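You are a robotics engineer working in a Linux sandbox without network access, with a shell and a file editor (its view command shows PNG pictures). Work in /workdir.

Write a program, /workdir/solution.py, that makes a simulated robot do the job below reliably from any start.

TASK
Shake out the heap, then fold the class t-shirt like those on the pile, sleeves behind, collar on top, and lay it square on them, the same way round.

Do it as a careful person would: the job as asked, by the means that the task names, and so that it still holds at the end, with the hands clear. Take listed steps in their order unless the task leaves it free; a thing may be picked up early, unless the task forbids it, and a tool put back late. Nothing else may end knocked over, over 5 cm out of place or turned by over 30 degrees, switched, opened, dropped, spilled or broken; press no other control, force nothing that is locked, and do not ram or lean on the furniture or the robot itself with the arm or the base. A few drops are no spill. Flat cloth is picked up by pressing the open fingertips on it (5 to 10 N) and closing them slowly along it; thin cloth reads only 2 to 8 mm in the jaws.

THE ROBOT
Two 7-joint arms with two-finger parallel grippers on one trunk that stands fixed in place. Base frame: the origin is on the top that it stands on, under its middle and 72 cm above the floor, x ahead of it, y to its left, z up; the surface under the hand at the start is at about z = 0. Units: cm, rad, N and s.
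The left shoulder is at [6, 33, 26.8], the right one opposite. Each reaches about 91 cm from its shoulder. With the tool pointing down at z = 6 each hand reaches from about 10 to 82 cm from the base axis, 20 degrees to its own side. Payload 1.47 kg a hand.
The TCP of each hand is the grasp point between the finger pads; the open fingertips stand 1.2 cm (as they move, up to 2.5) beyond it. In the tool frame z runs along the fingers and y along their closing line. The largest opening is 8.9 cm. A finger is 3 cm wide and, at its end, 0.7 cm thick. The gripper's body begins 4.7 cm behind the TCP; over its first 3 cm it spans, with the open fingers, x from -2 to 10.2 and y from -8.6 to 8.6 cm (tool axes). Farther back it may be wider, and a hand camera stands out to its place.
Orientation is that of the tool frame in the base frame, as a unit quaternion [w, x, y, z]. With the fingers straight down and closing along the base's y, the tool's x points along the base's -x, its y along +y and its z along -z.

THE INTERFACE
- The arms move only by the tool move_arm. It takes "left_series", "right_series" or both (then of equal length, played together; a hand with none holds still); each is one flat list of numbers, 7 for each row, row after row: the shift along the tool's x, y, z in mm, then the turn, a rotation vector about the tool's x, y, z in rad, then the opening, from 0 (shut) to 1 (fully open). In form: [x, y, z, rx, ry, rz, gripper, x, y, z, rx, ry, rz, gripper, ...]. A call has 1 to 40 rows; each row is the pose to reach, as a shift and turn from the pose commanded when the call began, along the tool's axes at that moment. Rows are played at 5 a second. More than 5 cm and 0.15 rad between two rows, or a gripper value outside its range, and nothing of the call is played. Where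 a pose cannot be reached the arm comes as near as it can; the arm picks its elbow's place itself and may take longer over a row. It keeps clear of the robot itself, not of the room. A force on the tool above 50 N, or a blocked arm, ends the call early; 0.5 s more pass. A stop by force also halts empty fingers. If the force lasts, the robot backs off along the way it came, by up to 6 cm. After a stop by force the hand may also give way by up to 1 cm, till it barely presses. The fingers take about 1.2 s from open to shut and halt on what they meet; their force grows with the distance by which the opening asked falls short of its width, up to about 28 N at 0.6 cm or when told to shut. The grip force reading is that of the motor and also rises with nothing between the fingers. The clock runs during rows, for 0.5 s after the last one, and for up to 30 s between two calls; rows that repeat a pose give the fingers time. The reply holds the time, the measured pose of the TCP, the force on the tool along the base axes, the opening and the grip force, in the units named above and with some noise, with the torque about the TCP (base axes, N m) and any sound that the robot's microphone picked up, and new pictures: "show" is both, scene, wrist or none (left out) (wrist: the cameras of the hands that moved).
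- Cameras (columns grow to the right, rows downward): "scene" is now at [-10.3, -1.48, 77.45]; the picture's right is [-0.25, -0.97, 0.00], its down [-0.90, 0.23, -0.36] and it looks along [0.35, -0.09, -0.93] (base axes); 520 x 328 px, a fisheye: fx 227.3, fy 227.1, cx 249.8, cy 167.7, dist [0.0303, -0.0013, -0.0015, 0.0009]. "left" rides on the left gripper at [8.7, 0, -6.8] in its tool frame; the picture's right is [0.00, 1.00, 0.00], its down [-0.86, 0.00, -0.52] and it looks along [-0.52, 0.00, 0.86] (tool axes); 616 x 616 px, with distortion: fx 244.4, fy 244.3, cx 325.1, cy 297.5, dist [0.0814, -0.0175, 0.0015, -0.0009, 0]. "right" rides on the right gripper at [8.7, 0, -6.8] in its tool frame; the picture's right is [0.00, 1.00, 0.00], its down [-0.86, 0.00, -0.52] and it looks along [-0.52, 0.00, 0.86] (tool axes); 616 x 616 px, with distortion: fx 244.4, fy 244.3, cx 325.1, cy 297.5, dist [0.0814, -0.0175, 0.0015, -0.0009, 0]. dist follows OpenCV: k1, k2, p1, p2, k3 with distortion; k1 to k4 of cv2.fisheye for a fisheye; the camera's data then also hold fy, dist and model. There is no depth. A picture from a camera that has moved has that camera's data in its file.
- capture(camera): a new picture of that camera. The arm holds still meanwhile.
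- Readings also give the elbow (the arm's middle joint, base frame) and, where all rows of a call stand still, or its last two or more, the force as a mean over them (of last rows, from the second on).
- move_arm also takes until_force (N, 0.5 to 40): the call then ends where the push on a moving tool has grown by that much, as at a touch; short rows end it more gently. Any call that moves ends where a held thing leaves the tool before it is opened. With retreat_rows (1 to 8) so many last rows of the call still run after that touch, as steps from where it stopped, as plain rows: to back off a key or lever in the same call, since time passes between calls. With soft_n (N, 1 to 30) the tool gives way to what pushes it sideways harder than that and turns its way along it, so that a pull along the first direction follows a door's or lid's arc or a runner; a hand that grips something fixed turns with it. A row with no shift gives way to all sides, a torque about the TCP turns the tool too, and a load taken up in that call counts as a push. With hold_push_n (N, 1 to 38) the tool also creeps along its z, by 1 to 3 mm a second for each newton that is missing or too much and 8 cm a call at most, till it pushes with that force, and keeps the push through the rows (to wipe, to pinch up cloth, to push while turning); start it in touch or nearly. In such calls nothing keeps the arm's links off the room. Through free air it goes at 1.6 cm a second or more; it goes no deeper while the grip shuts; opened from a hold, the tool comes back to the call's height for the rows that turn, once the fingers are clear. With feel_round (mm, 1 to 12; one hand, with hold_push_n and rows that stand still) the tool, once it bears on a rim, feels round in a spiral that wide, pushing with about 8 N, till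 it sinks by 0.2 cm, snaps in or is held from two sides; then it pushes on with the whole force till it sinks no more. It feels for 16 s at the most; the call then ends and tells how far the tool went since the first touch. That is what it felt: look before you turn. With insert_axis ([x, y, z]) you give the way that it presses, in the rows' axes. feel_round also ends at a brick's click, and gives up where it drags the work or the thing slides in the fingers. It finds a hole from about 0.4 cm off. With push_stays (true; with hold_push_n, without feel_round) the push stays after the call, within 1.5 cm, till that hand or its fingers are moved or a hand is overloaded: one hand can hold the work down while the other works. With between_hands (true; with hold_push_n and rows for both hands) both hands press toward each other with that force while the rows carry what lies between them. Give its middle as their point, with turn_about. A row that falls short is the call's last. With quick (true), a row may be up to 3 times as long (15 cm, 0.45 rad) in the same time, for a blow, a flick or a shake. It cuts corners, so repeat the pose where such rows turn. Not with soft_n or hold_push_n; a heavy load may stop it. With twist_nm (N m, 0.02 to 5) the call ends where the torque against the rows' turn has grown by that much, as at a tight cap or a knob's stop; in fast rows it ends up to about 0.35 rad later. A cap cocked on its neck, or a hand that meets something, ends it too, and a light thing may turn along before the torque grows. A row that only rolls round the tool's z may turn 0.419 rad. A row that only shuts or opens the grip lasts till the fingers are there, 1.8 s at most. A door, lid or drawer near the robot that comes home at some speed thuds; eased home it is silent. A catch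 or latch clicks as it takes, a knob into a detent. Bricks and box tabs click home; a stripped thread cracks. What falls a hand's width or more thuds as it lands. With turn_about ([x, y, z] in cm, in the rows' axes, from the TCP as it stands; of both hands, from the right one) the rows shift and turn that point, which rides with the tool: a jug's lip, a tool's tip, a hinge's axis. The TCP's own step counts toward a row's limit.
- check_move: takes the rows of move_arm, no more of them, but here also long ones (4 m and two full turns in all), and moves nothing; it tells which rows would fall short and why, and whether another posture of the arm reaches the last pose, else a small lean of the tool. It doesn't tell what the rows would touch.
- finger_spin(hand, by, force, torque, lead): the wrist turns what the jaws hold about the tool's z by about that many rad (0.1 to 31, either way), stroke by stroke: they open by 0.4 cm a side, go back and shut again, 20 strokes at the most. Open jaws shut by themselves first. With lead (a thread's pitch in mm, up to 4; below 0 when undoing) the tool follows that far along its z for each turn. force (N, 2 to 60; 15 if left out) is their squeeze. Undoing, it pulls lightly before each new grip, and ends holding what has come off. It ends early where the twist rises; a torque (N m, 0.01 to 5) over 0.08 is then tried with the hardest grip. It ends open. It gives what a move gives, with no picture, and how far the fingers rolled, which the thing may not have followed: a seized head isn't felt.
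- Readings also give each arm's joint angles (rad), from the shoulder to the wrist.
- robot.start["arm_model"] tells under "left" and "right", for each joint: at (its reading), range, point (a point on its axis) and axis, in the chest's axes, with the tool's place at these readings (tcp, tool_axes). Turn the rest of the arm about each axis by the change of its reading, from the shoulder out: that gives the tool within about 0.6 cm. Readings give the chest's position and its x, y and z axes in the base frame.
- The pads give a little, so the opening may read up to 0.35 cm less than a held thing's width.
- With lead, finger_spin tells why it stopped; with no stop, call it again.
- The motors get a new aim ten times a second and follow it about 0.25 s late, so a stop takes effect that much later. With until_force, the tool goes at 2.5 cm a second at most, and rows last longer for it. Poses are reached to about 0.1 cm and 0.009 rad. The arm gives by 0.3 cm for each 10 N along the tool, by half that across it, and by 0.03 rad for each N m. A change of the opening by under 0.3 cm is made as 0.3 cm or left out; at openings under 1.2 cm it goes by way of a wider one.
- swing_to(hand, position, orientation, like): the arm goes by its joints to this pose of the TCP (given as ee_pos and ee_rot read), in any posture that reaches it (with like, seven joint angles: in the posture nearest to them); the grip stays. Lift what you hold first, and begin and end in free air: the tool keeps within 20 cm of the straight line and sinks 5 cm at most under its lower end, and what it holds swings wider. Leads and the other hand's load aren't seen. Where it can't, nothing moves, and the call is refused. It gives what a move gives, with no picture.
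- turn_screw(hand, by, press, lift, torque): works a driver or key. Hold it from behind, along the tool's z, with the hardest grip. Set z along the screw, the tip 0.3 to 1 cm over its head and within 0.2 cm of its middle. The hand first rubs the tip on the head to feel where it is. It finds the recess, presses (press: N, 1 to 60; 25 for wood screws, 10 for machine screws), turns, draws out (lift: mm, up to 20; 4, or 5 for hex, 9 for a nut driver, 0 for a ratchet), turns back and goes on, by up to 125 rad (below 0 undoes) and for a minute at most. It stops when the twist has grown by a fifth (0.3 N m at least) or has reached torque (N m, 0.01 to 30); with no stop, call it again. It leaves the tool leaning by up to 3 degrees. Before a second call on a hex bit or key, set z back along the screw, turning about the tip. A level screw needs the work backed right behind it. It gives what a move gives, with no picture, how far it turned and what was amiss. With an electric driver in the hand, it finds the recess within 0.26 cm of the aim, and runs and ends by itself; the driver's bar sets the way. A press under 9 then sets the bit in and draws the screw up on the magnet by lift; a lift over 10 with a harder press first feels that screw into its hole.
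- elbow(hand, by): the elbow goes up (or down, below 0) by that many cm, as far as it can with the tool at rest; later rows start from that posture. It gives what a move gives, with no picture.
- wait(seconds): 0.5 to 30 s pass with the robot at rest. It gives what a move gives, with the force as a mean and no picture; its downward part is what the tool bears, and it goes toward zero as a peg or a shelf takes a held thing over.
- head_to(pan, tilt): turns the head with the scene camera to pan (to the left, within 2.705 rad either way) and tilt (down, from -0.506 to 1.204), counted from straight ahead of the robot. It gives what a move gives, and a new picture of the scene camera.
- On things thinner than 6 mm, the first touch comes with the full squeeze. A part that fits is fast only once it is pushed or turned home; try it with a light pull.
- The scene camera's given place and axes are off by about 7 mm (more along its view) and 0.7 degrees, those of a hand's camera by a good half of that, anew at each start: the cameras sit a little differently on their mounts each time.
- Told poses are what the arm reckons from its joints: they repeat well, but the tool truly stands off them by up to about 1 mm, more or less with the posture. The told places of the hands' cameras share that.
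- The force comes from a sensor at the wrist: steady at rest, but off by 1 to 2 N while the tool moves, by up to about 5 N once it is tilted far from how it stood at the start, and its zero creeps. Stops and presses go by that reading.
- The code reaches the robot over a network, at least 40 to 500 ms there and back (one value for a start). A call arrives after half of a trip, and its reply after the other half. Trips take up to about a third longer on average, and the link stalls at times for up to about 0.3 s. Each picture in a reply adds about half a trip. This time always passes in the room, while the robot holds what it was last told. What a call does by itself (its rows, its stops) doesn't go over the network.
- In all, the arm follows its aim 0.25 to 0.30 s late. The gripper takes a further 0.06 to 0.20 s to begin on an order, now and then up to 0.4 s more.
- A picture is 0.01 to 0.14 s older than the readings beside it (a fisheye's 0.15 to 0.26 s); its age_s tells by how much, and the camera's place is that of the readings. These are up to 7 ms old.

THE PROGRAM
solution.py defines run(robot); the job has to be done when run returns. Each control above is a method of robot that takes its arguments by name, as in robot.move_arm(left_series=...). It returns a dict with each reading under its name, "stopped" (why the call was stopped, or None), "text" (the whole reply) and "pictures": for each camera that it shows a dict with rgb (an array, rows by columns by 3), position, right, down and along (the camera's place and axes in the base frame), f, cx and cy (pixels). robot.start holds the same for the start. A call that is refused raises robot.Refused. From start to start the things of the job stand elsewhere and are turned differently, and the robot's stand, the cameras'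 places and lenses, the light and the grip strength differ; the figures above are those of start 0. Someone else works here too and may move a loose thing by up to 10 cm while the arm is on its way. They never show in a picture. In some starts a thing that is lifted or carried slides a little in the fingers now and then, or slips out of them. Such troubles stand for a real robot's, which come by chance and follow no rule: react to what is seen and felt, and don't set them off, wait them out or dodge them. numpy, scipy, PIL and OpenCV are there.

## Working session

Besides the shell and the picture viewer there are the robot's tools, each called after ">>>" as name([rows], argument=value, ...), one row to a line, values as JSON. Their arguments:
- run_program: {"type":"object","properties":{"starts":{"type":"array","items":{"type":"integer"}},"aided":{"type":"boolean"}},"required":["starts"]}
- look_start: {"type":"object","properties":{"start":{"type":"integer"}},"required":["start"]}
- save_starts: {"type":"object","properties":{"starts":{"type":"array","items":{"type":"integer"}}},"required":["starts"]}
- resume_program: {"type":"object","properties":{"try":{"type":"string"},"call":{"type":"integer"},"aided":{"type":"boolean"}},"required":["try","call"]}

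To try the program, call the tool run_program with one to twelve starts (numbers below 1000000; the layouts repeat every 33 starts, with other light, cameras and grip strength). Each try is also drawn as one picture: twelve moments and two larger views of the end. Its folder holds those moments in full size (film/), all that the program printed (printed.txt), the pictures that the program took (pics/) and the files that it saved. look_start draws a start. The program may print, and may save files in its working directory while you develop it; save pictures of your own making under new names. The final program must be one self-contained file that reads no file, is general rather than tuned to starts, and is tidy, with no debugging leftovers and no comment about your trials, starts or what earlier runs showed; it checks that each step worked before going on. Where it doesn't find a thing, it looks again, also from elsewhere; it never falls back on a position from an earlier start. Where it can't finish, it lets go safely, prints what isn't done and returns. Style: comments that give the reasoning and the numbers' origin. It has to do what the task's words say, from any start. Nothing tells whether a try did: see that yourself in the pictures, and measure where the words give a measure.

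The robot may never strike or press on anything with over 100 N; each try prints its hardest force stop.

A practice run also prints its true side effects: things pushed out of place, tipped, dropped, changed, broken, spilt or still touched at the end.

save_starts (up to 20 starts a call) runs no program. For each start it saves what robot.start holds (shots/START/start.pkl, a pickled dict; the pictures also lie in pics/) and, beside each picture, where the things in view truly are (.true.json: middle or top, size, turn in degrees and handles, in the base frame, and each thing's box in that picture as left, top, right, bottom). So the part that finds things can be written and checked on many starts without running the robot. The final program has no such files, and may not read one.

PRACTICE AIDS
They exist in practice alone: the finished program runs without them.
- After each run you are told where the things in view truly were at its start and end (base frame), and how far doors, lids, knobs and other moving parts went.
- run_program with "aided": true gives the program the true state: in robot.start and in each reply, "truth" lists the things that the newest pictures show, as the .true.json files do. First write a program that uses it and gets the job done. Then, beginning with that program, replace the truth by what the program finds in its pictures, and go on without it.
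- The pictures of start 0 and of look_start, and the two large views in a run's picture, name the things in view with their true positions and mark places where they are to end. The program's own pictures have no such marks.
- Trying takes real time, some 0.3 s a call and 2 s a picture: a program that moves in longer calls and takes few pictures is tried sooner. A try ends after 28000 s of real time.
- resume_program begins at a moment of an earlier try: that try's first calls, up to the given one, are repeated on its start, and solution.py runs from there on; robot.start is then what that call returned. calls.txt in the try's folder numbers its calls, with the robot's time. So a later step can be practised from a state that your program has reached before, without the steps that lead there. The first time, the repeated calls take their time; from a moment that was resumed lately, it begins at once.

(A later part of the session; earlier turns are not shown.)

```bash
cd /workdir; cat src/i_pile.py src/j_job.py; cat /tmp/ed.py; cat dev/dbg.py dev/e19.py dev/e18.py
```

```text
# ---------------------------------------------------------------- onto the pile

# The mast stands between the place for folding and the pile, and cloth held in two hands cannot pass it;
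# held in one, the packet would fall apart. So it is pushed past the mast, lying flat, and lifted from there.
ON_PACKET = 0.6  # the height of its layers under the fingers
FOLD_INSET = 2.5  # the pinch lies this far inside the fold, with the outer finger just beyond it
# Turns of the hands there, and their costs: best with the jaws closing across the fold and the camera outward.
FOLD_TURNS = {np.pi: 0.0, 2.7: 0.3, 0.7: 1.0}
MAST_X = -5.0  # where the mast stands at the height of the wrists


def in_words(faults):
    return "the folded shirt " + " and ".join(faults)


class Packet:
    """The folded shirt as seen: its frame lies in the middle and heads toward the fold."""

    def __init__(self, view, near):
        frame, _, self.width = squared(view.points, near)
        back = frame.local(view.points)[:, 0].min()  # the tips of the collar
        front = np.nanmedian(edges(frame.local(view.points)[:, ::-1], np.linspace(-0.35, 0.35, 7) * self.width)[1])
        self.frame, self.length, self.view = Frame(frame.place([(back + front) / 2, 0]), frame.angle), front - back, view
        self.cloth = patch(-self.length / 2, self.length / 2, self.width / 2)

    def faults(self, pile, slack=0.0):
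        """What keeps it from passing as neatly folded, by the task's measures and slack cm more."""
        local = self.frame.local(self.view.points)
        # It gets shorter as it is lifted, and its sides fall open to the pile's full width.
        off = np.subtract([self.length - SHORTENING - ROUNDING, self.width], [pile.length, pile.width])
        beyond = np.abs(local) - [self.length / 2, self.width / 2]
        checks = {"is not of the pile's size": np.abs(off).max() < 2.3 + slack,
                  "has cloth sticking out": beyond.max() < 2.0 + slack,
                  "is not square": self.view.area(self.view.mask) > 0.85 * (self.length - slack) * (self.width - slack),
                  "is rumpled": self.view.roughness() < 11 + slack,
                  "does not show its print": self.view.shows_print()}
        return [fault for fault, passed in checks.items() if not passed]

    def holds(self, track, side, turns, lean=0.0):
        """Local ways of both hands at the ends of the fold.

        turns count from the cameras facing each other, round toward the fold; lean swings the fingertips toward the collar.
        """
        local = self.frame.local(self.view.points)
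        right, left = np.mean(edges(local, self.length / 2 - FOLD_INSET - np.array([0, 1, 2])), 1)
        half = np.fmin(np.fmax((left - right) / 2, self.width / 2 - 1.5), self.width / 2) - SIDE_INSET
        ways = abreast(track, half, side, np.multiply(turns, [side, -side]))
        return {h: changed(way, lean=np.multiply.outer(lean, [-1, 0])) for h, way in ways.items()}


class Piler(Folder):
    def __init__(self, robot):
        super().__init__(robot)
        self.last_seen = None  # the packet

    def object_to(self, faults):
        if faults:
            raise Setback(in_words(faults))

    def see_packet(self, near, slack=1.0):
        self.last_seen = Packet(self.look(near.place(patch(-12, 12, 10)), level=1.8), near)
        self.object_to(self.last_seen.faults(self.room.pile, slack))
        return self.last_seen

    def as_packet(self, view):
        """The shirt as a packet, if it was folded before and still lies so, with its print toward the fold."""
        middle, angle, length, _ = box(view.points)
        if not self.last_seen or not view.shows_print() or length > self.room.pile.length + 7:
            return None
        packet = Packet(view, Frame(middle, max(angle + QUARTERS, key=lambda a: np.cos(a - self.last_seen.frame.angle))))
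        return packet if packet.frame.local(view.picture)[:, 0].mean() > 0 and not packet.faults(self.room.pile) else None

    def gates(self):
        """Frames in the gaps between the post and the pedestals, heading toward the pile's side of the robot."""
        for shoulder in SHOULDER.values():
            pedestal = shoulder[:2]
            middle = unit(pedestal) * (np.linalg.norm(pedestal) + POST_RADIUS - PEDESTAL_RADIUS) / 2
            yield Frame(middle, heading(left_of(pedestal) * np.sign(left_of(pedestal)[0] * self.room.pile.frame.origin[0])))

    def find_station(self, packet):
        """A gate, and a place beyond it where both hands get at the packet's fold."""
        pile, plans = self.room.pile, []
        beyond, front = np.sign(pile.frame.origin[0] - MAST_X), packet.length / 2 - FOLD_INSET
        options = [packet.holds([(front, ON_PACKET)], side, (2.7, 2.7)) for side in (1, -1)]
        for gate in self.gates():
            def fit(frames):
                way = [Frame(gate.origin + share * (frames.origin - gate.origin),
                             gate.angle + share ** 2 * wrap(frames.angle - gate.angle)) for share in (0.4, 0.7, 1)]
                firm = self.room.table.inside(frames.place([(front, b) for b in (-6.5, 6.5)])).min(-1) - 1.5
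                return np.min([self.room.for_sliding(step.place(packet.cloth)).min(-1) for step in way] + [firm], 0)

            def cost(frames):
                corners = frames.place([(front, b) for b in (-packet.width / 2, packet.width / 2)])
                wrong_side = np.maximum(3 - beyond * (corners[..., 0] - MAST_X), 0).max(-1)
                return (wrong_side + 0.7 * np.abs(wrap(frames.angle + np.pi - pile.frame.angle))
                        + 0.5 * np.abs(wrap(frames.angle - gate.angle)) + 0.04 * np.linalg.norm(frames.origin - gate.origin, axis=-1))

            station, margin = self.room.best_frame(fit, (0, 0), [options], gate.place([12, 0]), 16, cost, enough=2.5)
            plans.append((margin - cost(station), gate, station))
        return max(plans, key=lambda plan: plan[0])[1:]

    def slide(self, hand, way, force=4.0):
        """Presses the open fingertips lightly on the packet, which makes it follow them as a whole."""
        if np.linalg.norm(flange(way)[:, :2] - SHOULDER[hand][:2], axis=1).min() < 22:
            # So close by its own base the arm has to lay its elbow over, which it keeps up in plain rows only.
            self.travel({hand: way[0] + pose(9 * UP)})
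            self.set_elbow(hand, -SWIVEL)
            self.go({hand: way[:1] + pose(0.3 * UP)})
            pressing = {}
        else:
            self.touch_down({hand: way[0]})
            pressing = {"hold_push_n": force}
        for first in range(1, len(way), 4):
            if first == 1 or not pressing:
                self.play({hand: [self.where(hand)] * (5 if first == 1 else 2)}, hold_push_n=force)
            part = {hand: changed(way, tip=at_height(way, self.where(hand)[Z]))[first:first + 4]}
            if not self.go(part, step=2, **pressing) or not self.arrived(part, 3.0):
                break
        self.let_go(hand, span=way[0, OPENING])

    def push(self, packet, goals):
        """Slides the packet over the table through the frames in goals; returns it as then seen."""
        lead = 3.0  # the fingers stand this far ahead of its middle, so that they mostly pull

        def margins(ways):
            (way,) = ways.values()
            turned = np.pi * (np.cos(way[..., :1, TURN] - packet.frame.angle) < 0)
            cloth = self.room.for_sliding(Frame(way[..., :2], way[..., TURN] + turned).place(packet.cloth - [lead, 0]))
            return np.concatenate([self.room.for_arms(ways, folded=9.5), cloth], -1)

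        frames = [packet.frame] + goals
        keys = pose([at_height(frame.origin, ON_PACKET) for frame in frames], np.unwrap([frame.angle for frame in frames]), opening=7)
        way = resampled(keys, np.linspace(0, len(keys) - 1, 13))
        way[:, :2] += lead * along(way[:, TURN])
        give = np.outer([0] + [1] * 11 + [0], (2, 0, 0.2, 0, 0)) + (0, 0, 0, 0.15, 0.02)
        options = [{h: facing(h, way + pose(turn=turn))} for h in HANDS for turn in (0, np.pi)]
        ways = self.choose(options, give=give, enough=1.5, margins=margins)[1]
        if self.room.for_arms(ways, folded=9.5).min() < -2:
            raise Setback("there is no room to push the packet along")
        ((hand, way),) = ways.items()
        self.slide(hand, way)
        end = self.where(hand)
        angle = packet.frame.angle + end[TURN] - way[0, TURN]
        return self.see_packet(Frame(end[:2] - lead * along(angle), angle))

    def tow(self, packet):
        """Brings the packet through the gap between the post and a pedestal, till the hands have room to lift it.

        Returns the ways for lifting it.
        """
        gate, station = self.find_station(packet)
        for arrivals in (0, 0, 0, 1, 1, 2):
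            off = np.linalg.norm(packet.frame.origin - station.origin) + 10 * abs(wrap(packet.frame.angle - station.angle))
            if off < 8:
                ways, room = self.lifting_ways(packet)
                if room > (-2 if off < 3 else -arrivals):
                    return ways
            ahead, aside = gate.local(packet.frame.origin)
            if ahead > -6 or gate.local(station.origin)[0] < -17:
                goals = [station]
            elif abs(aside) < 6 and abs(wrap(packet.frame.angle - gate.angle)) < 0.35:
                goals = [Frame(gate.place([-6, 0]), gate.angle), station]
            else:
                # The mouth of the gate, or as near to it as the table allows.
                mouths = Frame(gate.place([(-17, b) for b in range(-5, 6)]), np.full(11, gate.angle))
                rooms = np.minimum(self.room.for_sliding(mouths.place(packet.cloth)).min(-1), 3)
                goals = [mouths[np.argmax(rooms - 0.1 * np.abs(np.arange(-5, 6)))]]
            packet = self.push(packet, goals)
        raise Setback("there is no room to lift the packet onto the pile")

    def lifting_ways(self, packet):
        """The ways that lift the packet by its fold and lay it on the pile, collar first; and their room."""
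        pile, start = self.room.pile, packet.frame
        target = Frame(pile.frame.origin, start.angle + wrap(pile.frame.angle + np.pi - start.angle))
        front, hang = packet.length / 2 - FOLD_INSET, packet.length - FOLD_INSET - 0.5
        shares = np.linspace(0, 1, 7)
        # Let go, the ridge in the pinches falls open, which carries the fold 1.5 cm on.
        lay = np.c_[front - 1.5 - (hang + 0.5) * (1 - shares), pile.height + 1.3 + (hang - 1) * (1 - shares)]
        lay = np.vstack([lay[0] + [0, 2.5], lay])
        # It is carried in a bow, so that what hangs keeps off the bar under the mast.
        away = pose(np.outer(10 * np.sin(np.linspace(0, np.pi, 5)), [np.sign(pile.frame.origin[0] - MAST_X), 0, 0]))
        options, costs = [], []
        for side, *turns in itertools.product((1, -1), FOLD_TURNS, FOLD_TURNS):
            lift = start.ways(packet.holds([(front, z) for z in (ON_PACKET, 4, 12, 21)], side, turns))
            # Near the mast the wrists have to stay back while the fingertips reach the collar's end.
            for lean in (0, 0.35, 0.7, 1.0):
                end = target.ways(packet.holds(lay, side, turns, lean + (0.35 - lean) * np.r_[0, shares] ** 2))
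                for h in HANDS:
                    end[h] = changed(end[h], turn=lift[h][0, TURN] + target.angle - start.angle)
                carry = swing(at_row(lift, -1), at_row(end, 0))
                ways = joined(lift, {h: way + away for h, way in carry.items()}, at_row(end, slice(1, None)))
                options.append({h: facing(h, way) for h, way in ways.items()})
                costs.append(0.5 * lean + sum(FOLD_TURNS[turn] for turn in turns))
        give = np.array([AT_PINCH] + [(0, 0, 0.2, 0.3, 0.5)] * 13 + [(0, 0, 0.12, 0.2, 0.3)] * 2)
        return self.choose(options, costs, give, enough=1.5, tries=8)[1:]

    def lift_onto_pile(self, ways):
        self.pinch(ways, DEEP_SPAN, lifted=at_row(ways, 1))
        # Close by the mast a hand may fall a little short; that is put right on the pile.
        for part, step in ((slice(2, 4), 3), (slice(4, 9), 3), (slice(9, None), 2)):
            self.move(at_row(ways, part), within=4.0, step=step)
        self.let_go(*HANDS, span=DEEP_SPAN)

    def see_on_pile(self, packet):
        """How far the packet lies off the pile's middle, and what else is amiss."""
        pile = self.room.pile
        pic, level = self.photograph(*self.overhead(pile.frame.origin)), pile.height + 1.6
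        view = self.top_view(pic, pile.frame.origin, level)
        if not view or not view.shows_print():
            return np.zeros(2), ["does not show its print"]
        # Its outline lies higher at the fold than at the collar, by 0.6 cm in 10.
        eye, local = pile.frame.local(pic["position"]), pile.frame.local(view.points)
        local = eye + (local - eye) * (1 + 0.06 * local[:, :1] / (pic["position"][2] - level))
        low, high = np.percentile(local, [0.5, 99.5], axis=0)
        # Where it leaves the pile bare, its outline merges with the pile's; so its print has an equal say.
        by_print = pile.frame.local(view.picture).mean(0) + packet.frame.local(packet.view.picture).mean(0)
        off, size = ((low + high) / 2 + by_print) / 2, np.array([pile.length, pile.width]) + ROUNDING
        neck = edges(local[:, ::-1], (low + high)[1] / 2 + np.arange(-3, 4))[1].min()
        # The task allows 2.5 cm; 0.3 cm of that is left for the error of the picture.
        checks = {"does not lie square on the pile": np.abs([low + size / 2, high - size / 2, off]).max() < 2.2,
                  "is not of the pile's size": np.abs(high - low - size).max() < 2.2,
                  "is not square": view.area(view.mask) > 0.87 * np.prod(high - low) and neck > high[0] - 1.8,
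                  "is rumpled": view.roughness() < 12 and len(view.picture) > 0.7 * len(packet.view.picture)}
        return off, [fault for fault, passed in checks.items() if not passed]

    def square_up(self, packet):
        """Nudges the packet to the pile's middle; returns what is still amiss."""
        pile = self.room.pile
        off, faults = self.see_on_pile(packet)
        for _ in range(2):
            if not (0.8 if faults else 1.5) < np.abs(off).max() < 6:
                break
            # It follows the fingers for about 70 % of their way; they stand ahead of its middle, so as to pull.
            stroke = pile.frame.place([at_height(off * (1 - share / 0.7) - 3 * unit(off), pile.height + 1) for share in (0, 1)])
            options = [{h: facing(h, pose(stroke, turn, opening=7))} for h in HANDS for turn in pile.frame.angle + QUARTERS]
            _, ways, room = self.choose(options, give=AT_PINCH)
            if room < -1:
                break
            self.slide(*next(iter(ways.items())), force=3)
            off, faults = self.see_on_pile(packet)
        return faults


# ---------------------------------------------------------------- the job
< truncated lines 247-277 >
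...be seen on the table")
        return view

    def put_down(self):
        """What a hand still holds up is laid out in the zone, so that it does not fall on anything."""
        try:
            high = sorted((h for h in self.holding if self.where(h)[Z] > 8), key=self.width)
            self.let_go(*(self.holding - set(high[-1:])), rise=4)
            if high:
                self.draw_out(high[-1], DROP)
        except (Setback, self.robot.Refused) as trouble:
            print("The shirt is let go where it is:", trouble)
        self.let_go(*self.holding)

    def take_off_pile(self):
        pile = self.room.pile
        spot = pile.frame.place([[0, 0, pile.height + 1]])
        ways = self.choose([{h: facing(h, pose(spot, turn))} for h in HANDS for turn in EIGHTHS], give=AT_PINCH)[1]
        self.on_pile = False
        self.pinch(ways)
        self.draw_out(*ways, DROP)
        self.let_go(*ways)

    def prepare(self):
        """Finds the table and the pile, and the places to work at; returns the head's pictures."""
        sights = self.survey()
        self.zone = self.find_zone()
        self.plan_laying()
        self.plan_opening([-side for side in self.laying])
        return sights

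    def attempt(self):
        """Does the job from what is now seen; returns what is amiss at the end."""
        if self.holding:
            self.put_down()
        if not self.on_pile:
            view = self.find_shirt(None if self.spreading else self.prepare())
            packet = self.as_packet(view) or self.see_packet(self.fold(*self.lay_flat(view)), slack=0.0)
            # The pile may have been moved meanwhile.
            self.room.pile = self.measure_pile(self.room.pile.frame.origin, self.room.pile.height) or self.room.pile
            self.lift_onto_pile(self.tow(packet))
            self.on_pile = True
        faults = self.square_up(self.last_seen)
        if faults and self.has_time():
            self.take_off_pile()
            raise Setback(in_words(faults))
        return faults and in_words(faults)

    def work(self):
        while True:
            try:
                return self.attempt()
            except (Setback, self.robot.Refused) as trouble:
                if not self.has_time():
                    raise
                self.setbacks += 1
                print(f"At {self.now['t']:.0f} s: {trouble}.")

    def stand_clear(self):
        if self.holding:
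            self.put_down()
        if self.room:
            self.travel({})


def run(robot):
    job = Job(robot)
    for step in (job.work, job.stand_clear):
        try:
            amiss = step()
        except (Setback, robot.Refused) as trouble:
            amiss = trouble
        if amiss:
            print(f"Not done: {amiss}.")
def sub(p,a,b):
    p='/workdir/src/'+p if '/' not in p else '/workdir/'+p
    s=open(p).read(); assert s.count(a)==1,(p,s.count(a),a); open(p,'w').write(s.replace(a,b))
def between(p,a,b,new):
    p='/workdir/src/'+p if '/' not in p else '/workdir/'+p
    s=open(p).read(); i=s.index(a); j=s.index(b,i) if b else len(s); open(p,'w').write(s[:i]+new+s[j:])


# ---- development only
import time, pickle, sys, os
_T0 = time.time(); _N = [0]; LIMIT = [1e9]
class Overtime(BaseException): pass
def LOG(*a):
    open('log.txt', 'a').write(' '.join(str(x) for x in a) + '\n')
def print(*a): LOG('SAYS', *a)
def F(a, k=1): return ','.join(f'{v:.{k}f}' for v in np.ravel(a))
def who(n=2, skip=('go', 'play', 'call', 'move', '_logged', 'who', 'wrapper', 'lk')):
    fr = sys._getframe(1); names = []
    while fr and len(names) < n:
        if fr.f_code.co_name not in skip and fr.f_code.co_name[0] not in '_<': names.append(fr.f_code.co_name)
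        fr = fr.f_back
    return '<'.join(names)
_call = Arms.call
def _logged(self, name, **kw):
    if time.time() - _T0 > LIMIT[0]: raise Overtime()
    l = _call(self, name, **kw); _N[0] += 1
    LOG(f"{_N[0]} [{time.time()-_T0:.0f} t={l['t']:.1f} c={time.process_time():.0f}] {who()} " + ' '.join(f"{h[0].upper()} {F(self.where(h)[:6])} w{l[h+'_grip_width']} F{l[h+'_wrist_force'][2]:.0f} q{F(l[h+'_joint angles'])}" for h in HANDS), (l.get('stopped') or '')[:150], ' '.join(x[:200] for x in l['text'].split('\n') if 'short' in x))
    return l
Arms.call = _logged
def truth(r, tag=''):
    T = [t for t in r.get('truth', []) if 'teal' in t['name']]
    if not T: return None
    T = T[0]; LOG(f"   truth {tag} own {T['own_corners']} neck {T['neck']} open {T['lies_open']} top {T['top_z']} corners {T['corners']}"); return T
def ident(robot):
    for s in range(33):
        d = pickle.load(open(f'/workdir/shots/{s}/start.pkl', 'rb'))
        if np.allclose(d['left_ee_pos'], robot.start['left_ee_pos'], atol=.1) and np.allclose(d['right_ee_pos'], robot.start['right_ee_pos'], atol=.1): return s
_V = [0]
def snap(view, tag, marks=(), half=32):
    c = view.colours; g = np.exp(c[..., 2]); im = np.clip(np.stack([g * np.exp(c[..., 1]), g, g * np.exp(c[..., 0])], -1) * 1.15, 0, 255).astype('u1')
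    im[~view.seen] = 40
    if view.mask is not None:
        im[view.mask & ~ndimage.binary_erosion(view.mask)] = (255, 255, 0)
        if view.area(view.mask) < 600 and max(box(view.points)[2:]) < 30: half = 20
    im = np.ascontiguousarray(im)
    for m in marks:
        i = (np.asarray(m)[:2] - view.grid.corner) / view.grid.cell; cv2.circle(im, (int(i[1]), int(i[0])), 1, (0, 0, 255), -1)
    n = im.shape[0] // 2; k = min(n, int(half / view.grid.cell)); im = im[n - k:n + k, n - k:n + k][::-1, ::-1]
    _V[0] += 1; cv2.imwrite(f'v{_V[0]:02d}_{tag}.png', im)
    pickle.dump((view.grid.corner, np.packbits(view.mask), view.mask.shape, view.picture.astype('f2')), open(f'v{_V[0]:02d}.pkl', 'wb'))
def after(cls, name, f):
    o = getattr(cls, name)
    def wrapper(self, *a, **k):
        r = o(self, *a, **k); f(self, r, *a); return r
    setattr(cls, name, wrapper)
def _looked(self, view, *a):
    if view is None: LOG('   nothing seen'); return
    T = truth(self.shot, 'look')
    snap(view, f'{_N[0]}' + who(1)[:9], T['own_corners'] + [T['neck']] if T else ())
after(Eyes, 'look', _looked)
def _picture(self, camera):
    self.shot = self.robot.capture(camera=camera); _N[0] += 1; return self.shot['pictures'][camera]
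Arms.picture = _picture
def _chosen(self, r, *a):
    lean = max(np.linalg.norm(w[0, LEAN]) for w in r[1].values())
    if who(1) not in ('let_go', 'height_by_sight', 'take_sleeves') and who(2) != 'spreading_ways<take_sleeves' and (r[2] < .5 or who(1) in ('lifting_ways',)): LOG('   room', who(1), ''.join(h[0] for h in r[1]), r[0], round(float(r[2]), 1), 'lean0', F(lean, 2))
after(Hands, 'choose', _chosen)
after(Hands, 'find_way', lambda self, r, *a: r[1] > 1.2 and LOG('   lack', ''.join(h[0] for h in r[0]), F(r[1])))
def _flat(self, r, view, laid):
    f, l, w = squared(view.points, Frame(laid.origin, laid.angle + np.pi), .08, .5); a, b = edges(f.local(view.points), np.linspace(.05, .85, 9) * l)
    LOG('   FLAT' if r else '   notflat', f't={self.now["t"]:.0f}', F([l, w]), 'print', len(view.picture) // 16, F(f.local(view.picture).mean(0) - [l, 0]) if len(view.picture) else '', F(b, 0), F(-a, 0), 'rough', F(view.roughness(), 0))
after(Layer, 'lies_flat', _flat)
def _faults(self, r, pile, *a):
    loc = self.frame.local(self.view.points); v = self.view
    LOG('   packet', F(self.frame.origin, 0), F(np.degrees(wrap(self.frame.angle)), 0), 'LW', F([self.length, self.width]), 'w', F(np.diff(edges(loc, [9, 4.5, 0, -4, -7]), axis=0)), 'out', F((np.abs(loc) - [self.length / 2, self.width / 2]).max(0)),
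        'fill', F(v.area(v.mask) / self.length / self.width, 2), 'pr', F(self.frame.local(v.picture).mean(0)) if len(v.picture) else '', 'rough', F(v.roughness(), 0), *r)
after(Packet, 'faults', _faults)
def _tv(pic, middle, height, o=Eyes.top_view):
    v = o(pic, middle, height); _tv.last = v; return v
Eyes.top_view = staticmethod(_tv)
def _onpile(self, r, packet):
    p, v = self.room.pile, _tv.last; loc = p.frame.local(v.points); T = truth(self.shot, 'end')
    pic = next(iter(self.shot['pictures'].values())); eye = p.frame.local(pic['position']); loc = eye + (loc - eye) * (1 + 0.06 * loc[:, :1] / (pic['position'][2] - p.height - 1.6))
    lo, hi = np.percentile(loc, [.5, 99.5], axis=0)
    snap(v, f'{_N[0]}pile', [*p.frame.place([(a * 11.45, b * 9.45) for a in (-1, 0, 1) for b in (-1, 0, 1)])], 20)
    LOG('   ONPILE', f't={self.now["t"]:.0f}', 'off', F(r[0]), 'ext', F(hi), F(-lo), 'LW', F(hi - lo), 'w', F(np.diff(edges(loc, [-9, -4.5, 0, 4, 7]), axis=0)), 'rough', F(v.roughness(), 0), *r[1])
    if T: LOG('   END corners', F(p.frame.local(T['corners'])), 'own', F(p.frame.local(T['own_corners'])), 'neck', F(p.frame.local(T['neck'])), 'top', T['top_z'])
after(Piler, 'see_on_pile', _onpile)
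after(Folder, 'fold_side', lambda self, r, v, f, s, *a: LOG('   side', F(np.diff(edges(f.local(r.points), [3, 11, 19, 27, 35]), axis=0)), 'rough', F(r.roughness(), 0)))
after(Piler, 'find_station', lambda self, r, *a: LOG('   station', F(r[1].origin), F(np.degrees(wrap(r[1].angle)), 0)))
after(Hands, 'pinch', lambda self, r, *a: who(1) in ('tuck_under', 'lift_onto_pile') and LOG('   held', F([self.width(h) for h in HANDS if h in self.holding], 2)))
after(Eyes, 'measure_pile', lambda self, p, *a: LOG('pile', *((F(p.frame.origin), F(np.degrees(p.frame.angle)), F([p.length, p.width, p.height])) if p else ())))
after(Layer, 'take_sleeves', lambda self, r, v, *a: LOG('   sleeves', r, 'print', len(v.picture) // 16))
after(Opener, 'take_diagonal', lambda self, r, *a: LOG('   diag'))
after(Layer, 'lay_by_hem', lambda self, r, *a: LOG('   hem', [s for s, (f, _) in self.laying.items() if f is r], F(a[1])))
def keep(j):
    pickle.dump(dict(table=vars(j.room.table), pile=(j.room.pile.frame.origin, j.room.pile.frame.angle, j.room.pile.length, j.room.pile.width, j.room.pile.height), zone=j.zone), open('state.pkl', 'wb'))
def _planned(j, *a):
    LOG('final', *[f'{n}{s}: {F(f.origin, 0)} {F(np.degrees(wrap(f.angle)), 0)}' for n, d in (('L', {f'{s}{"e" * (t is OVER_EDGE)}': f for s, (f, t) in j.laying.items()}), ('S', j.spreading)) for s, f in d.items()]); keep(j)
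    j.call('head_to', pan=0 if j.zone[0] > 0 else -2.7, tilt=1.2)
after(Opener, 'plan_opening', _planned)
_usable = usable
def usable(plans):
    LOG('bf', *[f'{s}: {F(p[0])}' for s, p in plans.items()]); return _usable(plans)
def guarded(f):
    def run(robot):
        import traceback
        try: f(robot)
        except Overtime: LOG('OVERTIME')
        except Exception: LOG(traceback.format_exc())
    return run
_run = run

_sq = Piler.square_up
def _forced(self, packet):
    faults = _sq(self, packet); LOG('   RESULT', f't={self.now["t"]:.0f}', faults)
    if not faults and self.now['t'] < 480 and not hasattr(self, 'forced'):
        self.forced = True; return ['is to be redone']
    return faults
Piler.square_up = _forced
after(Layer, 'lies_flat', lambda j, r, *a: r and LIMIT.__setitem__(0, 7000))

@guarded
def run(robot):
    LIMIT[0] = 5800
    _run(robot)

# cloth-free run on the robot: pictures of the cloth are faked after the survey
CL = [np.array([(90, 90), (91, 90), (90, 91.)])]
def inside(poly, xy):
    g = Grid((0, 0), 100, .25); im = np.zeros(g.xy.shape[:2], 'u1'); cv2.fillPoly(im, [np.round((poly - g.corner) / .25)[:, ::-1].astype('i4')], 1); i = np.clip(((xy - g.corner) / .25).astype(int), 0, 799); return im[i[..., 0], i[..., 1]] > 0
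def fake(self, camera):
    self.shot = {}; PF = self.room.pile.frame
    p, ax = self.measured(camera); pic = dict(self.robot.start['pictures'][camera]); pic.update(position=p + ax @ [8.7, 0, -6.8], right=ax @ [0, 1, 0], down=ax @ unit([-.86, 0, -.52]), along=ax @ unit([-.52, 0, .86]), dist=[0] * 5)
    v, u = np.mgrid[:616, :616].astype('f4'); rays = pic['along'] + ((u - pic['cx']) / pic['f'])[..., None] * pic['right'] + ((v - pic['cy']) / pic['fy'])[..., None] * pic['down']
    hit = lambda z: (pic['position'] + rays * ((z - pic['position'][2]) / np.minimum(rays[..., 2:], -.05)))[..., :2]
    im = np.zeros((616, 616, 3), 'u1') + np.array([190, 150, 85], 'u1'); im[inside(CL[0], hit(.8))] = (45, 100, 80)
    if len(CL) > 1: im[np.linalg.norm(hit(.8) - CL[1], axis=-1) < 3] = (210, 130, 40)
    l = PF.local(hit(self.room.pile.height)); im[(abs(l[..., 0]) < 10.9) & (abs(l[..., 1]) < 9)] = (45, 100, 80); im[(abs(l[..., 0] + 5) < 3) & (abs(l[..., 1]) < 4)] = (210, 130, 40)
    pic['rgb'] = im; return pic
def sym(p): p = np.array(p, float); return np.r_[p, p[::-1] * [1, -1]]
def hook(cls, name, f):
    o = getattr(cls, name)
    def wrapper(self, *a, **k): f(self, *a, **k); return o(self, *a, **k)
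    setattr(cls, name, wrapper)
def put(p, *pr): CL[:] = [p, *pr]
hook(Opener, 'draw_out', lambda j, h, w: put(j.drawing[h].place(sym([(-5, 1), (5, 7), (30, 2)]))))
cnt = [0]
def ld(j, ways, frame):
    if who(2).endswith('<spread'):
        cnt[0] += 1; put(frame.place(sym([(0, 15), (21, 15), (25, 22), (29, 20)]) if cnt[0] > 1 else np.array([(1, 8), (22, 22), (27, 20), (27, -20), (22, -22)])))
    else:
        put(frame.place(TT), frame.place([15, 0])); lk.f = frame; lk.n = 0
TT = sym([(-1, 5), (3, 15), (7, 23), (15, 20), (15, 15.3), (40, 15.3)])
def lk(j, expected, *a, **k):
    if who(1) == 'fold_side':
        lk.n += 1; put(lk.f.place(np.clip(TT, [-9, -8.0], [99, 99 if lk.n == 1 else 8.0])), lk.f.place([15, 0]))
    if who(2) == 'see_packet<attempt' and hasattr(lk, 'f'): put(lk.f.place(sym([(1, 9.2), (25.4, 8.2)])), lk.f.place([18, 0]))
hook(Opener, 'lay_down', ld)
hook(Eyes, 'look', lk)
def putp(f): put(f.place(sym([(-12.2, 9.2), (12.2, 8.2)])), f.place([5, 0]))
hook(Piler, 'push', lambda j, pk, frames: putp(frames[-1]))
hook(Piler, 'lift_onto_pile', lambda j, w: put(np.array([(90, 90), (91, 90), (90, 91.)])))
Arms.width = lambda self, h: max(0.4, self.now[h + '_grip_width'])
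def _el(self, r, hand, swivel):
    if swivel: LOG('   elbow', hand, swivel, self.now[hand + '_elbow'], 'want z', F(posture(hand, self.where(hand), swivel)[1]))
after(Hands, 'set_elbow', _el)

@guarded
def run(robot):
    sid = ident(robot); LOG('layout', sid); LIMIT[0] = 1500
    j = Job(robot); j.survey(); j.zone = j.find_zone(); j.plan_laying(); j.plan_opening([-s for s in j.laying])
    Arms.picture = fake
    j.object_to = lambda f: None
    for side, (f, _) in sorted(j.laying.items())[:1]:
        lk.f = f; put(f.place(np.clip(TT, [-9, -8.0], [99, 8.0])), f.place([15, 0]))
        view = j.look(f.place(patch(0, 40, 10)))
        try: j.fold_in_half(view, Frame(f.place([40, 0]), f.angle + np.pi))
        except Setback as e: LOG('SETBACK', e); j.let_go(*j.holding)
    g = min(j.gates(), key=lambda g: -j.room.pile.outside(g.origin)); near = Frame(g.place([-17, 0]), g.angle); putp(near)
    g = j.find_station(j.see_packet(near))[0]; near = Frame(g.place([-17, 0]), g.angle); putp(near)
    packet = j.see_packet(near)
    packet, ways = j.tow(packet)
    j.lift_onto_pile(ways)
    j.travel({}); LOG('DONE')
```

```bash
cd /workdir; cat src/j_job.py | head -45; ls; ls tries 2>/dev/null | tail -20; cat dev/lg.sh dev/mocks.sh
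```

```text
# ---------------------------------------------------------------- the job

LAST_START = 1200.0  # s; no new attempt begins later, and one takes some 500 s


class Job(Piler):
    def __init__(self, robot):
        super().__init__(robot)
        self.on_pile = False

    def has_time(self):
        return self.now["t"] < LAST_START and self.setbacks < 25

    def object_to(self, faults):
        """With no time left to fold it anew, a packet with faults still goes onto the pile."""
        if self.has_time():
            super().object_to(faults)

    def find_shirt(self, sights):
        """The view of the shirt on the table: by the head's pictures, by new ones, or by a hand's over the zone."""
        for turn in (0.0, 0.4, -0.4):
            if not sights:
                self.travel({})
            pieces = self.cloth_on_table(sights or self.look_round(turn))
            view = pieces and self.look(max(pieces, key=len)[::5], level=2.0, needed=False)
            if view:
                return view
            sights = None
        view = self.look(self.zone + patch(-20, 20, 20), level=2.0, needed=False)
        if not view:
            self.on_pile = bool(self.last_seen)  # once folded, it may have left the hands over the pile
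            raise Setback("the shirt is not to be seen on the table")
        return view

    def put_down(self):
        """What a hand still holds up is laid out in the zone, so that it does not fall on anything."""
        try:
            high = sorted((h for h in self.holding if self.where(h)[Z] > 8), key=self.width)
            self.let_go(*(self.holding - set(high[-1:])), rise=4)
            if high:
                self.draw_out(high[-1], DROP)
        except (Setback, self.robot.Refused) as trouble:
            print("The shirt is let go where it is:", trouble)
dev
old
pics
runs
shots
sim
solution.py
src
start0
state
v
# lg.sh run starts...: the lines of the log that are not calls, and the calls that stopped
r=$1; shift
for s in "$@"; do echo "== $s: $(sed -e 's/ q[-0-9.,]*//g' runs/${r}_start$s/log.txt | grep -v 'truth \|^bf\|Traceback\|File \|\^\^\|^\[\]\|   held' | awk '/^[0-9]+ \[/{n=$1; if ($0 ~ /stopped|short|blocked/ && $0 !~ /as much as was asked/) {sub(/ L .* F-?[0-9]+ /," "); print substr($0,1,170)}; next} {print "@" n " " substr($0,1,190)}' | tr -s ' ' | tr '\n' ';')"; done
cd /workdir; export OMP_NUM_THREADS=1 OPENBLAS_NUM_THREADS=1; echo "$@" | tr ' ' '\n' | xargs -P2 -I{} sh -c "python3 dev/mock.py {} $MV"
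for s in "$@"; do echo "== $s $(grep -v '^[0-9]' /tmp/mock$s/log.txt | grep -v '^pile\|   packet\|^None\|Traceback\|held\|flat\|FLAT\|   side\|^layout\|diag\|ONPILE\|\^\^' | tr -s ' ' | tr '\n' ';' | sed 's/room //g; s/lean0 //g; s/tuck_under/t/g; s/lifting_ways/T3/g; s/ print [0-9]*//g; s/\] [0-9.]*;/];/g' | cut -c1-${W:-620}) $(grep '^[0-9]' /tmp/mock$s/log.txt | tail -1 | cut -d' ' -f1,3,4)"; done
python3 - "$@" <<'P'
import sys,cv2,numpy as np,os
ims=[cv2.imread(f'/tmp/mock{s}/plan.png') for s in sys.argv[1:] if os.path.exists(f'/tmp/mock{s}/plan.png')]; N=min(5,len(ims)); ims+=[ims[0]*0]*(-len(ims)%N)
cv2.imwrite('v/a.jpg',np.vstack([np.hstack(ims[i:i+N]) for i in range(0,len(ims),N)]))
P
```

```bash
cd /workdir; ls runs | tail -14; grep -n -B8 -A12 "stretch" runs/031_start179/log.txt | cut -c1-260 | tail -45
```

```text
030_start154
030_start157
031_start168
031_start174
031_start177
031_start179
031_start181
031_start184
031_start185
031_start189
031_start191
031_start192
031_start194
031_start197
74-70 [1534 t=204.7 c=26] set_elbow<set_elbows L -18.6,33.3,1.5,-3.2,0.0,0.0 w0.49 F-0 q2.8,-0.4,0.5,3.0,0.4,0.5,-0.4 R -21.8,-0.9,1.9,3.0,-0.0,0.0 w0.32 F-0 q2.1,0.2,0.2,2.4,-0.1,0.5,-0.7  
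75-71 [1550 t=206.8 c=26] let_go<lay_down L -18.5,33.3,9.5,-3.2,0.0,0.0 w2.96 F-0 q2.8,-0.7,0.4,2.9,0.4,0.9,-0.4 R -21.8,-1.0,9.9,3.0,-0.0,0.0 w3.04 F-0 q2.1,-0.0,0.2,2.4,-0.0,0.8,-0.8  
76-72 [1554 t=208.0 c=26] set_elbow<set_elbows L -18.6,33.3,9.5,-3.2,0.0,0.0 w2.96 F-0 q2.9,-0.7,0.3,2.9,0.2,0.9,-0.3 R -21.8,-1.0,9.9,3.0,0.0,0.0 w3.04 F-0 q2.1,-0.0,0.2,2.4,-0.0,0.8,-0.8  
77-73 [1557 t=210.6 c=26] swing<set_elbow L -18.6,33.3,9.5,-3.2,0.0,0.0 w2.96 F-0 q2.9,-0.7,0.3,2.9,0.2,0.9,-0.3 R -21.8,-1.0,9.9,3.0,0.0,0.0 w3.04 F-0 q0.8,-0.1,1.5,2.4,0.2,0.8,-0.9  
78-74 [1561 t=212.4 c=26] set_elbow<set_elbows L -18.6,33.3,9.5,-3.2,0.0,0.0 w2.96 F-0 q2.9,-0.7,0.3,2.9,0.2,0.9,-0.3 R -21.8,-1.0,9.9,3.0,0.0,0.0 w3.04 F-1 q0.6,-0.8,1.5,2.3,0.9,1.2,-1.4  
79-75 [1565 t=215.3 c=26] follow<travel L -32.6,17.4,33.1,-3.1,-0.0,0.0 w2.96 F-0 q2.5,-0.2,0.2,1.9,0.0,1.5,-0.4 R -16.4,-24.9,43.0,2.8,-0.0,0.0 w3.04 F-0 q1.3,-1.0,0.5,1.9,0.5,2.2,-0.9  
80-   truth look own [[-44.3, 0.4, 0.2], [-22.5, -1.7, 1.0], [-25.0, 31.6, 1.0], [-45.9, 30.0, 0.1]] neck [-23.2, 39.8, 0.4] open 0.76 top 3.7 corners [[-20.3, -2.7, 0.7], [-18.5, 40.5, 0.3], [-44.8, 33.2, 0.9], [-46.2, 0.2, 1.7]]
81-77 [1571 t=219.3 c=27] follow<travel L -44.3,1.8,8.9,-3.3,0.0,0.0 w2.96 F-0 q2.5,0.5,0.1,1.7,-0.1,1.0,-0.6 R -22.4,-1.1,8.9,3.0,0.0,-0.0 w3.04 F-0 q0.6,-0.9,1.5,2.3,1.0,1.2,-1.4  
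82-78 [1576 t=220.8 c=27] follow<travel L -44.4,1.8,0.5,-3.3,0.0,-0.0 w2.96 F-0 q2.5,0.7,0.1,1.7,-0.1,0.8,-0.6 R -22.7,-1.0,0.4,3.0,0.0,0.0 w3.04 F0 q0.5,-0.9,1.8,2.3,1.1,1.0,-1.5  
83-79 [1640 t=228.8 c=27] pinch<lay_by_hem L -44.6,1.6,0.0,-3.3,-0.0,-0.0 w0.67 F7 q2.5,0.7,0.1,1.7,-0.1,0.8,-0.6 R -22.7,-0.8,0.1,3.0,0.0,0.0 w0.72 F8 q0.5,-0.9,1.8,2.3,1.2,1.0,-1.5  
84-80 [1656 t=230.4 c=27] pinch<lay_by_hem L -44.5,1.7,2.6,-3.3,0.0,-0.0 w0.29 F-0 q2.5,0.6,0.1,1.7,-0.1,0.8,-0.6 R -22.7,-1.0,2.8,3.0,0.0,0.0 w0.41 F-0 q0.5,-0.9,1.7,2.3,1.1,1.0,-1.4  
85-81 [1695 t=235.4 c=27] lay_down<lay_by_hem L -18.4,13.2,44.3,-5.1,0.0,-0.1 w0.29 F-0 q2.4,-0.4,0.1,1.8,-0.0,1.8,-2.7 R -28.0,-5.3,44.3,1.1,0.1,-0.0 w0.41 F-1 q0.2,-0.9,1.1,1.1,0.9,2.3,0.7  
86:82 [1709 t=237.4 c=27] stretch<lay_down L -17.5,15.0,44.3,-5.1,0.0,-0.1 w0.29 F-0 q2.4,-0.5,0.1,1.8,-0.0,1.8,-2.6 R -28.8,-7.0,44.3,1.1,0.1,0.0 w0.41 F-1 q0.3,-0.9,1.0,1.1,0.9,2.3,0.7 stopped in row 1 (left hand): the force on the tool changed by as much as
87:83 [1715 t=238.5 c=27] stretch<lay_down L -17.9,14.5,44.3,-5.1,0.1,-0.1 w0.29 F-0 q2.4,-0.5,0.1,1.8,-0.0,1.8,-2.6 R -28.6,-6.4,44.2,1.1,0.1,0.0 w0.41 F-1 q0.3,-0.9,1.0,1.2,0.9,2.3,0.7  
88-84 [1745 t=243.2 c=27] shake<lay_down L -17.8,14.5,44.3,-5.1,0.1,-0.1 w0.29 F-1 q2.4,-0.5,0.1,1.8,-0.0,1.8,-2.6 R -28.6,-6.4,44.3,1.1,0.1,0.0 w0.35 F-1 q0.3,-0.9,1.0,1.2,0.9,2.3,0.7  
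89-85 [1789 t=248.9 c=27] lay_down<lay_by_hem L -47.4,29.5,0.6,-5.2,-0.0,-0.0 w0.29 F1 q2.7,0.5,0.4,2.0,-0.3,0.7,-1.9 R -57.8,8.7,0.5,1.1,-0.3,0.1 w0.41 F1 q-0.0,-1.6,1.6,1.0,1.8,1.3,1.0  
90-86 [1805 t=251.1 c=27] set_elbow<set_elbows L -47.4,29.5,0.6,-5.2,-0.0,-0.0 w0.29 F1 q2.7,0.5,0.4,2.0,-0.3,0.7,-1.9 R -57.9,8.7,0.5,1.1,-0.3,0.1 w0.35 F0 q-0.4,-1.1,2.8,1.1,0.5,0.7,1.2  
91-87 [1813 t=252.6 c=27] let_go<lay_down L -47.3,29.5,8.5,-5.2,-0.0,-0.0 w2.96 F0 q2.7,0.4,0.4,1.9,-0.2,0.9,-2.0 R -55.6,7.7,8.0,1.1,-0.3,0.1 w2.96 F0 q-0.3,-0.9,2.6,1.3,0.6,0.8,1.1  
92-   hem [-1] 25.7
93-88 [1817 t=256.5 c=27] follow<travel L -33.9,8.4,33.0,-3.9,0.0,0.0 w2.96 F-0 q2.4,-0.0,0.2,1.7,0.0,1.5,-1.3 R -16.5,-24.8,43.0,2.8,-0.0,-0.0 w2.96 F-1 q0.3,0.7,2.8,1.9,-0.2,1.9,0.3  
94-90 [1821 t=259.1 c=27] follow<travel L -42.5,22.8,23.0,-3.9,-0.0,0.0 w2.96 F0 q2.5,0.1,0.5,1.9,-0.0,1.2,-1.0 R -16.5,-24.8,43.0,2.8,-0.0,-0.0 w2.96 F-1 q0.3,0.7,2.8,1.9,-0.2,1.9,0.3  
95-   truth look own [[-48.8, 29.8, 0.2], [-58.4, 10.6, 1.7], [-24.8, 3.3, 1.1], [-22.6, 17.9, 0.1]] neck [-18.8, -2.8, 0.2] open 0.73 top 4.3 corners [[-22.9, -8.0, 2.0], [-16.6, 16.0, 1.0], [-48.9, 31.1, 0.9], [-60.2, 7.5, 1.7]]
96-   notflat t=259 41.7,27.2 print 18 -13.8,1.1 13,14,14,14,13,13,15,16,14 14,14,14,14,13,13,13,13,12 rough 10
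97-92 [1828 t=263.8 c=30] set_elbow<set_elbows L -42.5,22.7,23.0,-3.9,-0.0,0.0 w2.96 F0 q2.5,0.1,0.5,1.9,-0.0,1.2,-1.0 R -16.5,-24.9,43.0,2.8,-0.0,-0.0 w2.96 F-0 q0.1,0.7,2.9,1.9,-0.1,1.9,0.2  
98-93 [1832 t=268.0 c=30] swing<set_elbow L -42.5,22.7,23.0,-3.9,-0.0,0.0 w2.96 F0 q2.5,0.1,0.5,1.9,-0.0,1.2,-1.0 R -16.5,-24.9,43.0,2.8,0.0,0.0 w2.96 F-1 q2.7,-0.7,0.1,1.9,0.0,1.9,-0.1  
99-94 [1840 t=271.2 c=30] follow<travel L -19.3,16.5,0.4,-4.1,-0.0,0.0 w2.96 F1 q2.3,-0.1,0.3,2.9,0.1,0.4,-1.6 R -25.1,-6.8,0.5,3.2,-0.0,-0.0 w2.99 F2 q2.6,0.2,-0.2,2.5,0.1,0.5,-0.9  
100-95 [1909 t=279.0 c=30] pinch<take_sleeves L -19.5,16.3,0.1,-4.1,-0.0,-0.0 w0.41 F7 q2.3,-0.1,0.3,2.8,0.1,0.4,-1.6 R -25.2,-6.6,0.3,3.2,-0.0,0.0 w0.72 F7 q2.6,0.2,-0.2,2.5,0.1,0.5,-0.9  
101-96 [1921 t=280.6 c=30] pinch<take_sleeves L -19.4,16.5,2.8,-4.1,-0.0,-0.0 w0.41 F0 q2.3,-0.2,0.3,2.8,0.1,0.5,-1.6 R -25.1,-6.8,2.8,3.2,-0.0,-0.0 w0.32 F-1 q2.6,0.1,-0.2,2.5,0.0,0.6,-0.8  
102-   sleeves 1 print 18
103-97 [1963 t=286.0 c=31] lay_down<spread L -57.9,31.7,39.8,-3.2,-0.3,0.0 w0.41 F1 q2.7,0.4,0.6,1.1,-0.2,1.4,0.0 R -60.2,7.6,40.1,3.0,-0.6,0.4 w0.32 F-0 q2.7,0.5,-0.2,1.1,0.1,0.8,-0.5  
104:98 [1979 t=288.4 c=31] stretch<lay_down L -57.7,33.9,39.9,-3.2,-0.3,0.0 w0.41 F1 q2.7,0.4,0.7,1.1,-0.3,1.4,0.0 R -60.2,5.7,40.2,3.0,-0.6,0.4 w0.35 F-1 q2.7,0.5,-0.2,1.1,0.1,0.8,-0.4 stopped in row 2 (right hand): the force on the tool changed by as much as
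105:99 [1986 t=289.3 c=31] stretch<lay_down L -57.6,33.4,40.0,-3.2,-0.3,0.0 w0.41 F1 q2.7,0.4,0.7,1.1,-0.3,1.4,0.0 R -60.6,6.3,40.0,3.0,-0.6,0.4 w0.32 F0 q2.7,0.6,-0.2,1.0,0.1,0.9,-0.5  
106:100 [2010 t=291.8 c=31] shake<lay_down L -64.6,34.0,36.0,-3.2,-0.3,0.0 w0.41 F0 q2.9,0.8,0.6,0.6,-0.4,1.5,0.0 R -66.5,6.8,36.0,3.1,-0.6,0.4 w0.32 F-1 q2.7,1.0,-0.1,0.4,0.0,1.1,-0.4  right hand out of reach, approached as far as the arm can: row 2 (row 2: t
107-101 [2019 t=292.8 c=31] swing<set_elbow L -64.5,34.0,36.0,-3.2,-0.3,0.0 w0.41 F1 q2.9,0.8,0.6,0.6,-0.4,1.5,0.0 R -66.5,6.9,36.1,3.0,-0.6,0.4 w0.32 F0 q2.7,1.0,-0.1,0.4,0.0,1.1,-0.4  
108-102 [2029 t=294.2 c=31] swing<set_elbow L -64.5,34.0,36.0,-3.2,-0.3,0.0 w0.41 F1 q2.9,0.8,0.6,0.6,-0.4,1.5,0.0 R -66.4,7.0,36.0,3.0,-0.6,0.4 w0.32 F-1 q2.7,1.0,-0.2,0.4,0.1,1.1,-0.4  
109-103 [2072 t=299.2 c=31] lay_down<spread L -19.0,29.3,1.7,-3.2,0.0,0.0 w0.41 F0 q2.5,-0.4,0.6,3.0,0.4,0.5,-0.6 R -21.6,2.6,1.9,3.0,-0.0,0.0 w0.32 F-1 q2.4,0.3,-0.2,2.3,0.1,0.6,-0.9  
110-104 [2083 t=300.6 c=31] set_elbow<set_elbows L -19.0,29.3,1.7,-3.2,0.0,0.0 w0.41 F-0 q2.5,-0.4,0.6,3.0,0.4,0.5,-0.6 R -21.6,2.6,1.9,3.0,-0.0,0.0 w0.32 F-0 q2.9,0.3,-0.6,2.3,0.3,0.6,-1.0  
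111-105 [2097 t=302.6 c=31] let_go<lay_down L -18.9,29.3,9.6,-3.2,-0.0,0.0 w2.99 F-0 q2.6,-0.7,0.5,2.9,0.4,0.9,-0.5 R -21.6,2.5,7.1,3.0,-0.0,0.0 w3.04 F-1 q2.8,0.2,-0.6,2.3,0.1,0.7,-0.9  right hand out of reach, approached as far as the arm can: row 3 (row 3: 
112-106 [2102 t=303.8 c=31] set_elbow<set_elbows L -19.0,29.4,9.6,-3.2,0.0,0.0 w2.99 F0 q2.7,-0.7,0.4,2.9,0.3,0.9,-0.5 R -21.6,2.5,7.1,3.0,-0.0,0.0 w3.04 F-0 q2.8,0.2,-0.6,2.3,0.1,0.7,-0.9  
113-107 [2103 t=304.9 c=31] let_go<lay_down L -19.0,29.3,9.6,-3.2,0.0,0.0 w2.99 F-0 q2.7,-0.7,0.4,2.9,0.3,0.9,-0.5 R -21.6,2.5,7.1,3.0,-0.0,0.0 w3.04 F-0 q2.8,0.2,-0.6,2.3,0.1,0.7,-0.9  right hand out of reach, approached as far as the arm can: row 1 (row 1: t
114-108 [2121 t=307.5 c=31] let_go<lay_down L -19.1,29.4,1.7,-3.3,-0.0,0.0 w0.29 F0 q2.6,-0.4,0.5,3.0,0.3,0.5,-0.5 R -21.6,2.6,1.9,3.0,0.0,0.0 w0.0 F-1 q2.6,0.3,-0.4,2.3,0.2,0.6,-0.9  
115-SAYS At 308 s: a hand falls short of where it is sent.
116-109 [2132 t=308.8 c=31] set_elbow<set_elbows L -19.0,29.4,1.7,-3.3,-0.0,0.0 w0.29 F-0 q2.6,-0.4,0.5,3.0,0.3,0.5,-0.5 R -21.7,2.5,1.9,3.0,-0.0,0.0 w0.0 F-1 q2.8,0.3,-0.5,2.3,0.3,0.6,-1.0  
117-110 [2141 t=310.2 c=31] follow<travel L -19.1,29.3,9.0,-3.3,-0.0,0.0 w0.29 F-0 q2.6,-0.7,0.4,2.9,0.3,0.9,-0.5 R -21.6,2.5,6.7,3.0,-0.0,0.0 w0.0 F-0 q2.8,0.2,-0.6,2.3,0.1,0.7,-0.9  right hand out of reach, approached as far as the arm can: row 2 (row 2: the
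118-111 [2148 t=311.2 c=31] follow<travel L -19.1,29.3,9.0,-3.3,-0.0,0.0 w0.29 F-0 q2.6,-0.7,0.4,2.9,0.3,0.9,-0.5 R -21.6,2.5,6.7,3.0,-0.0,0.0 w0.0 F-0 q2.8,0.2,-0.6,2.3,0.1,0.7,-0.9  right hand out of reach, approached as far as the arm can: row 1 (row 1: the
```

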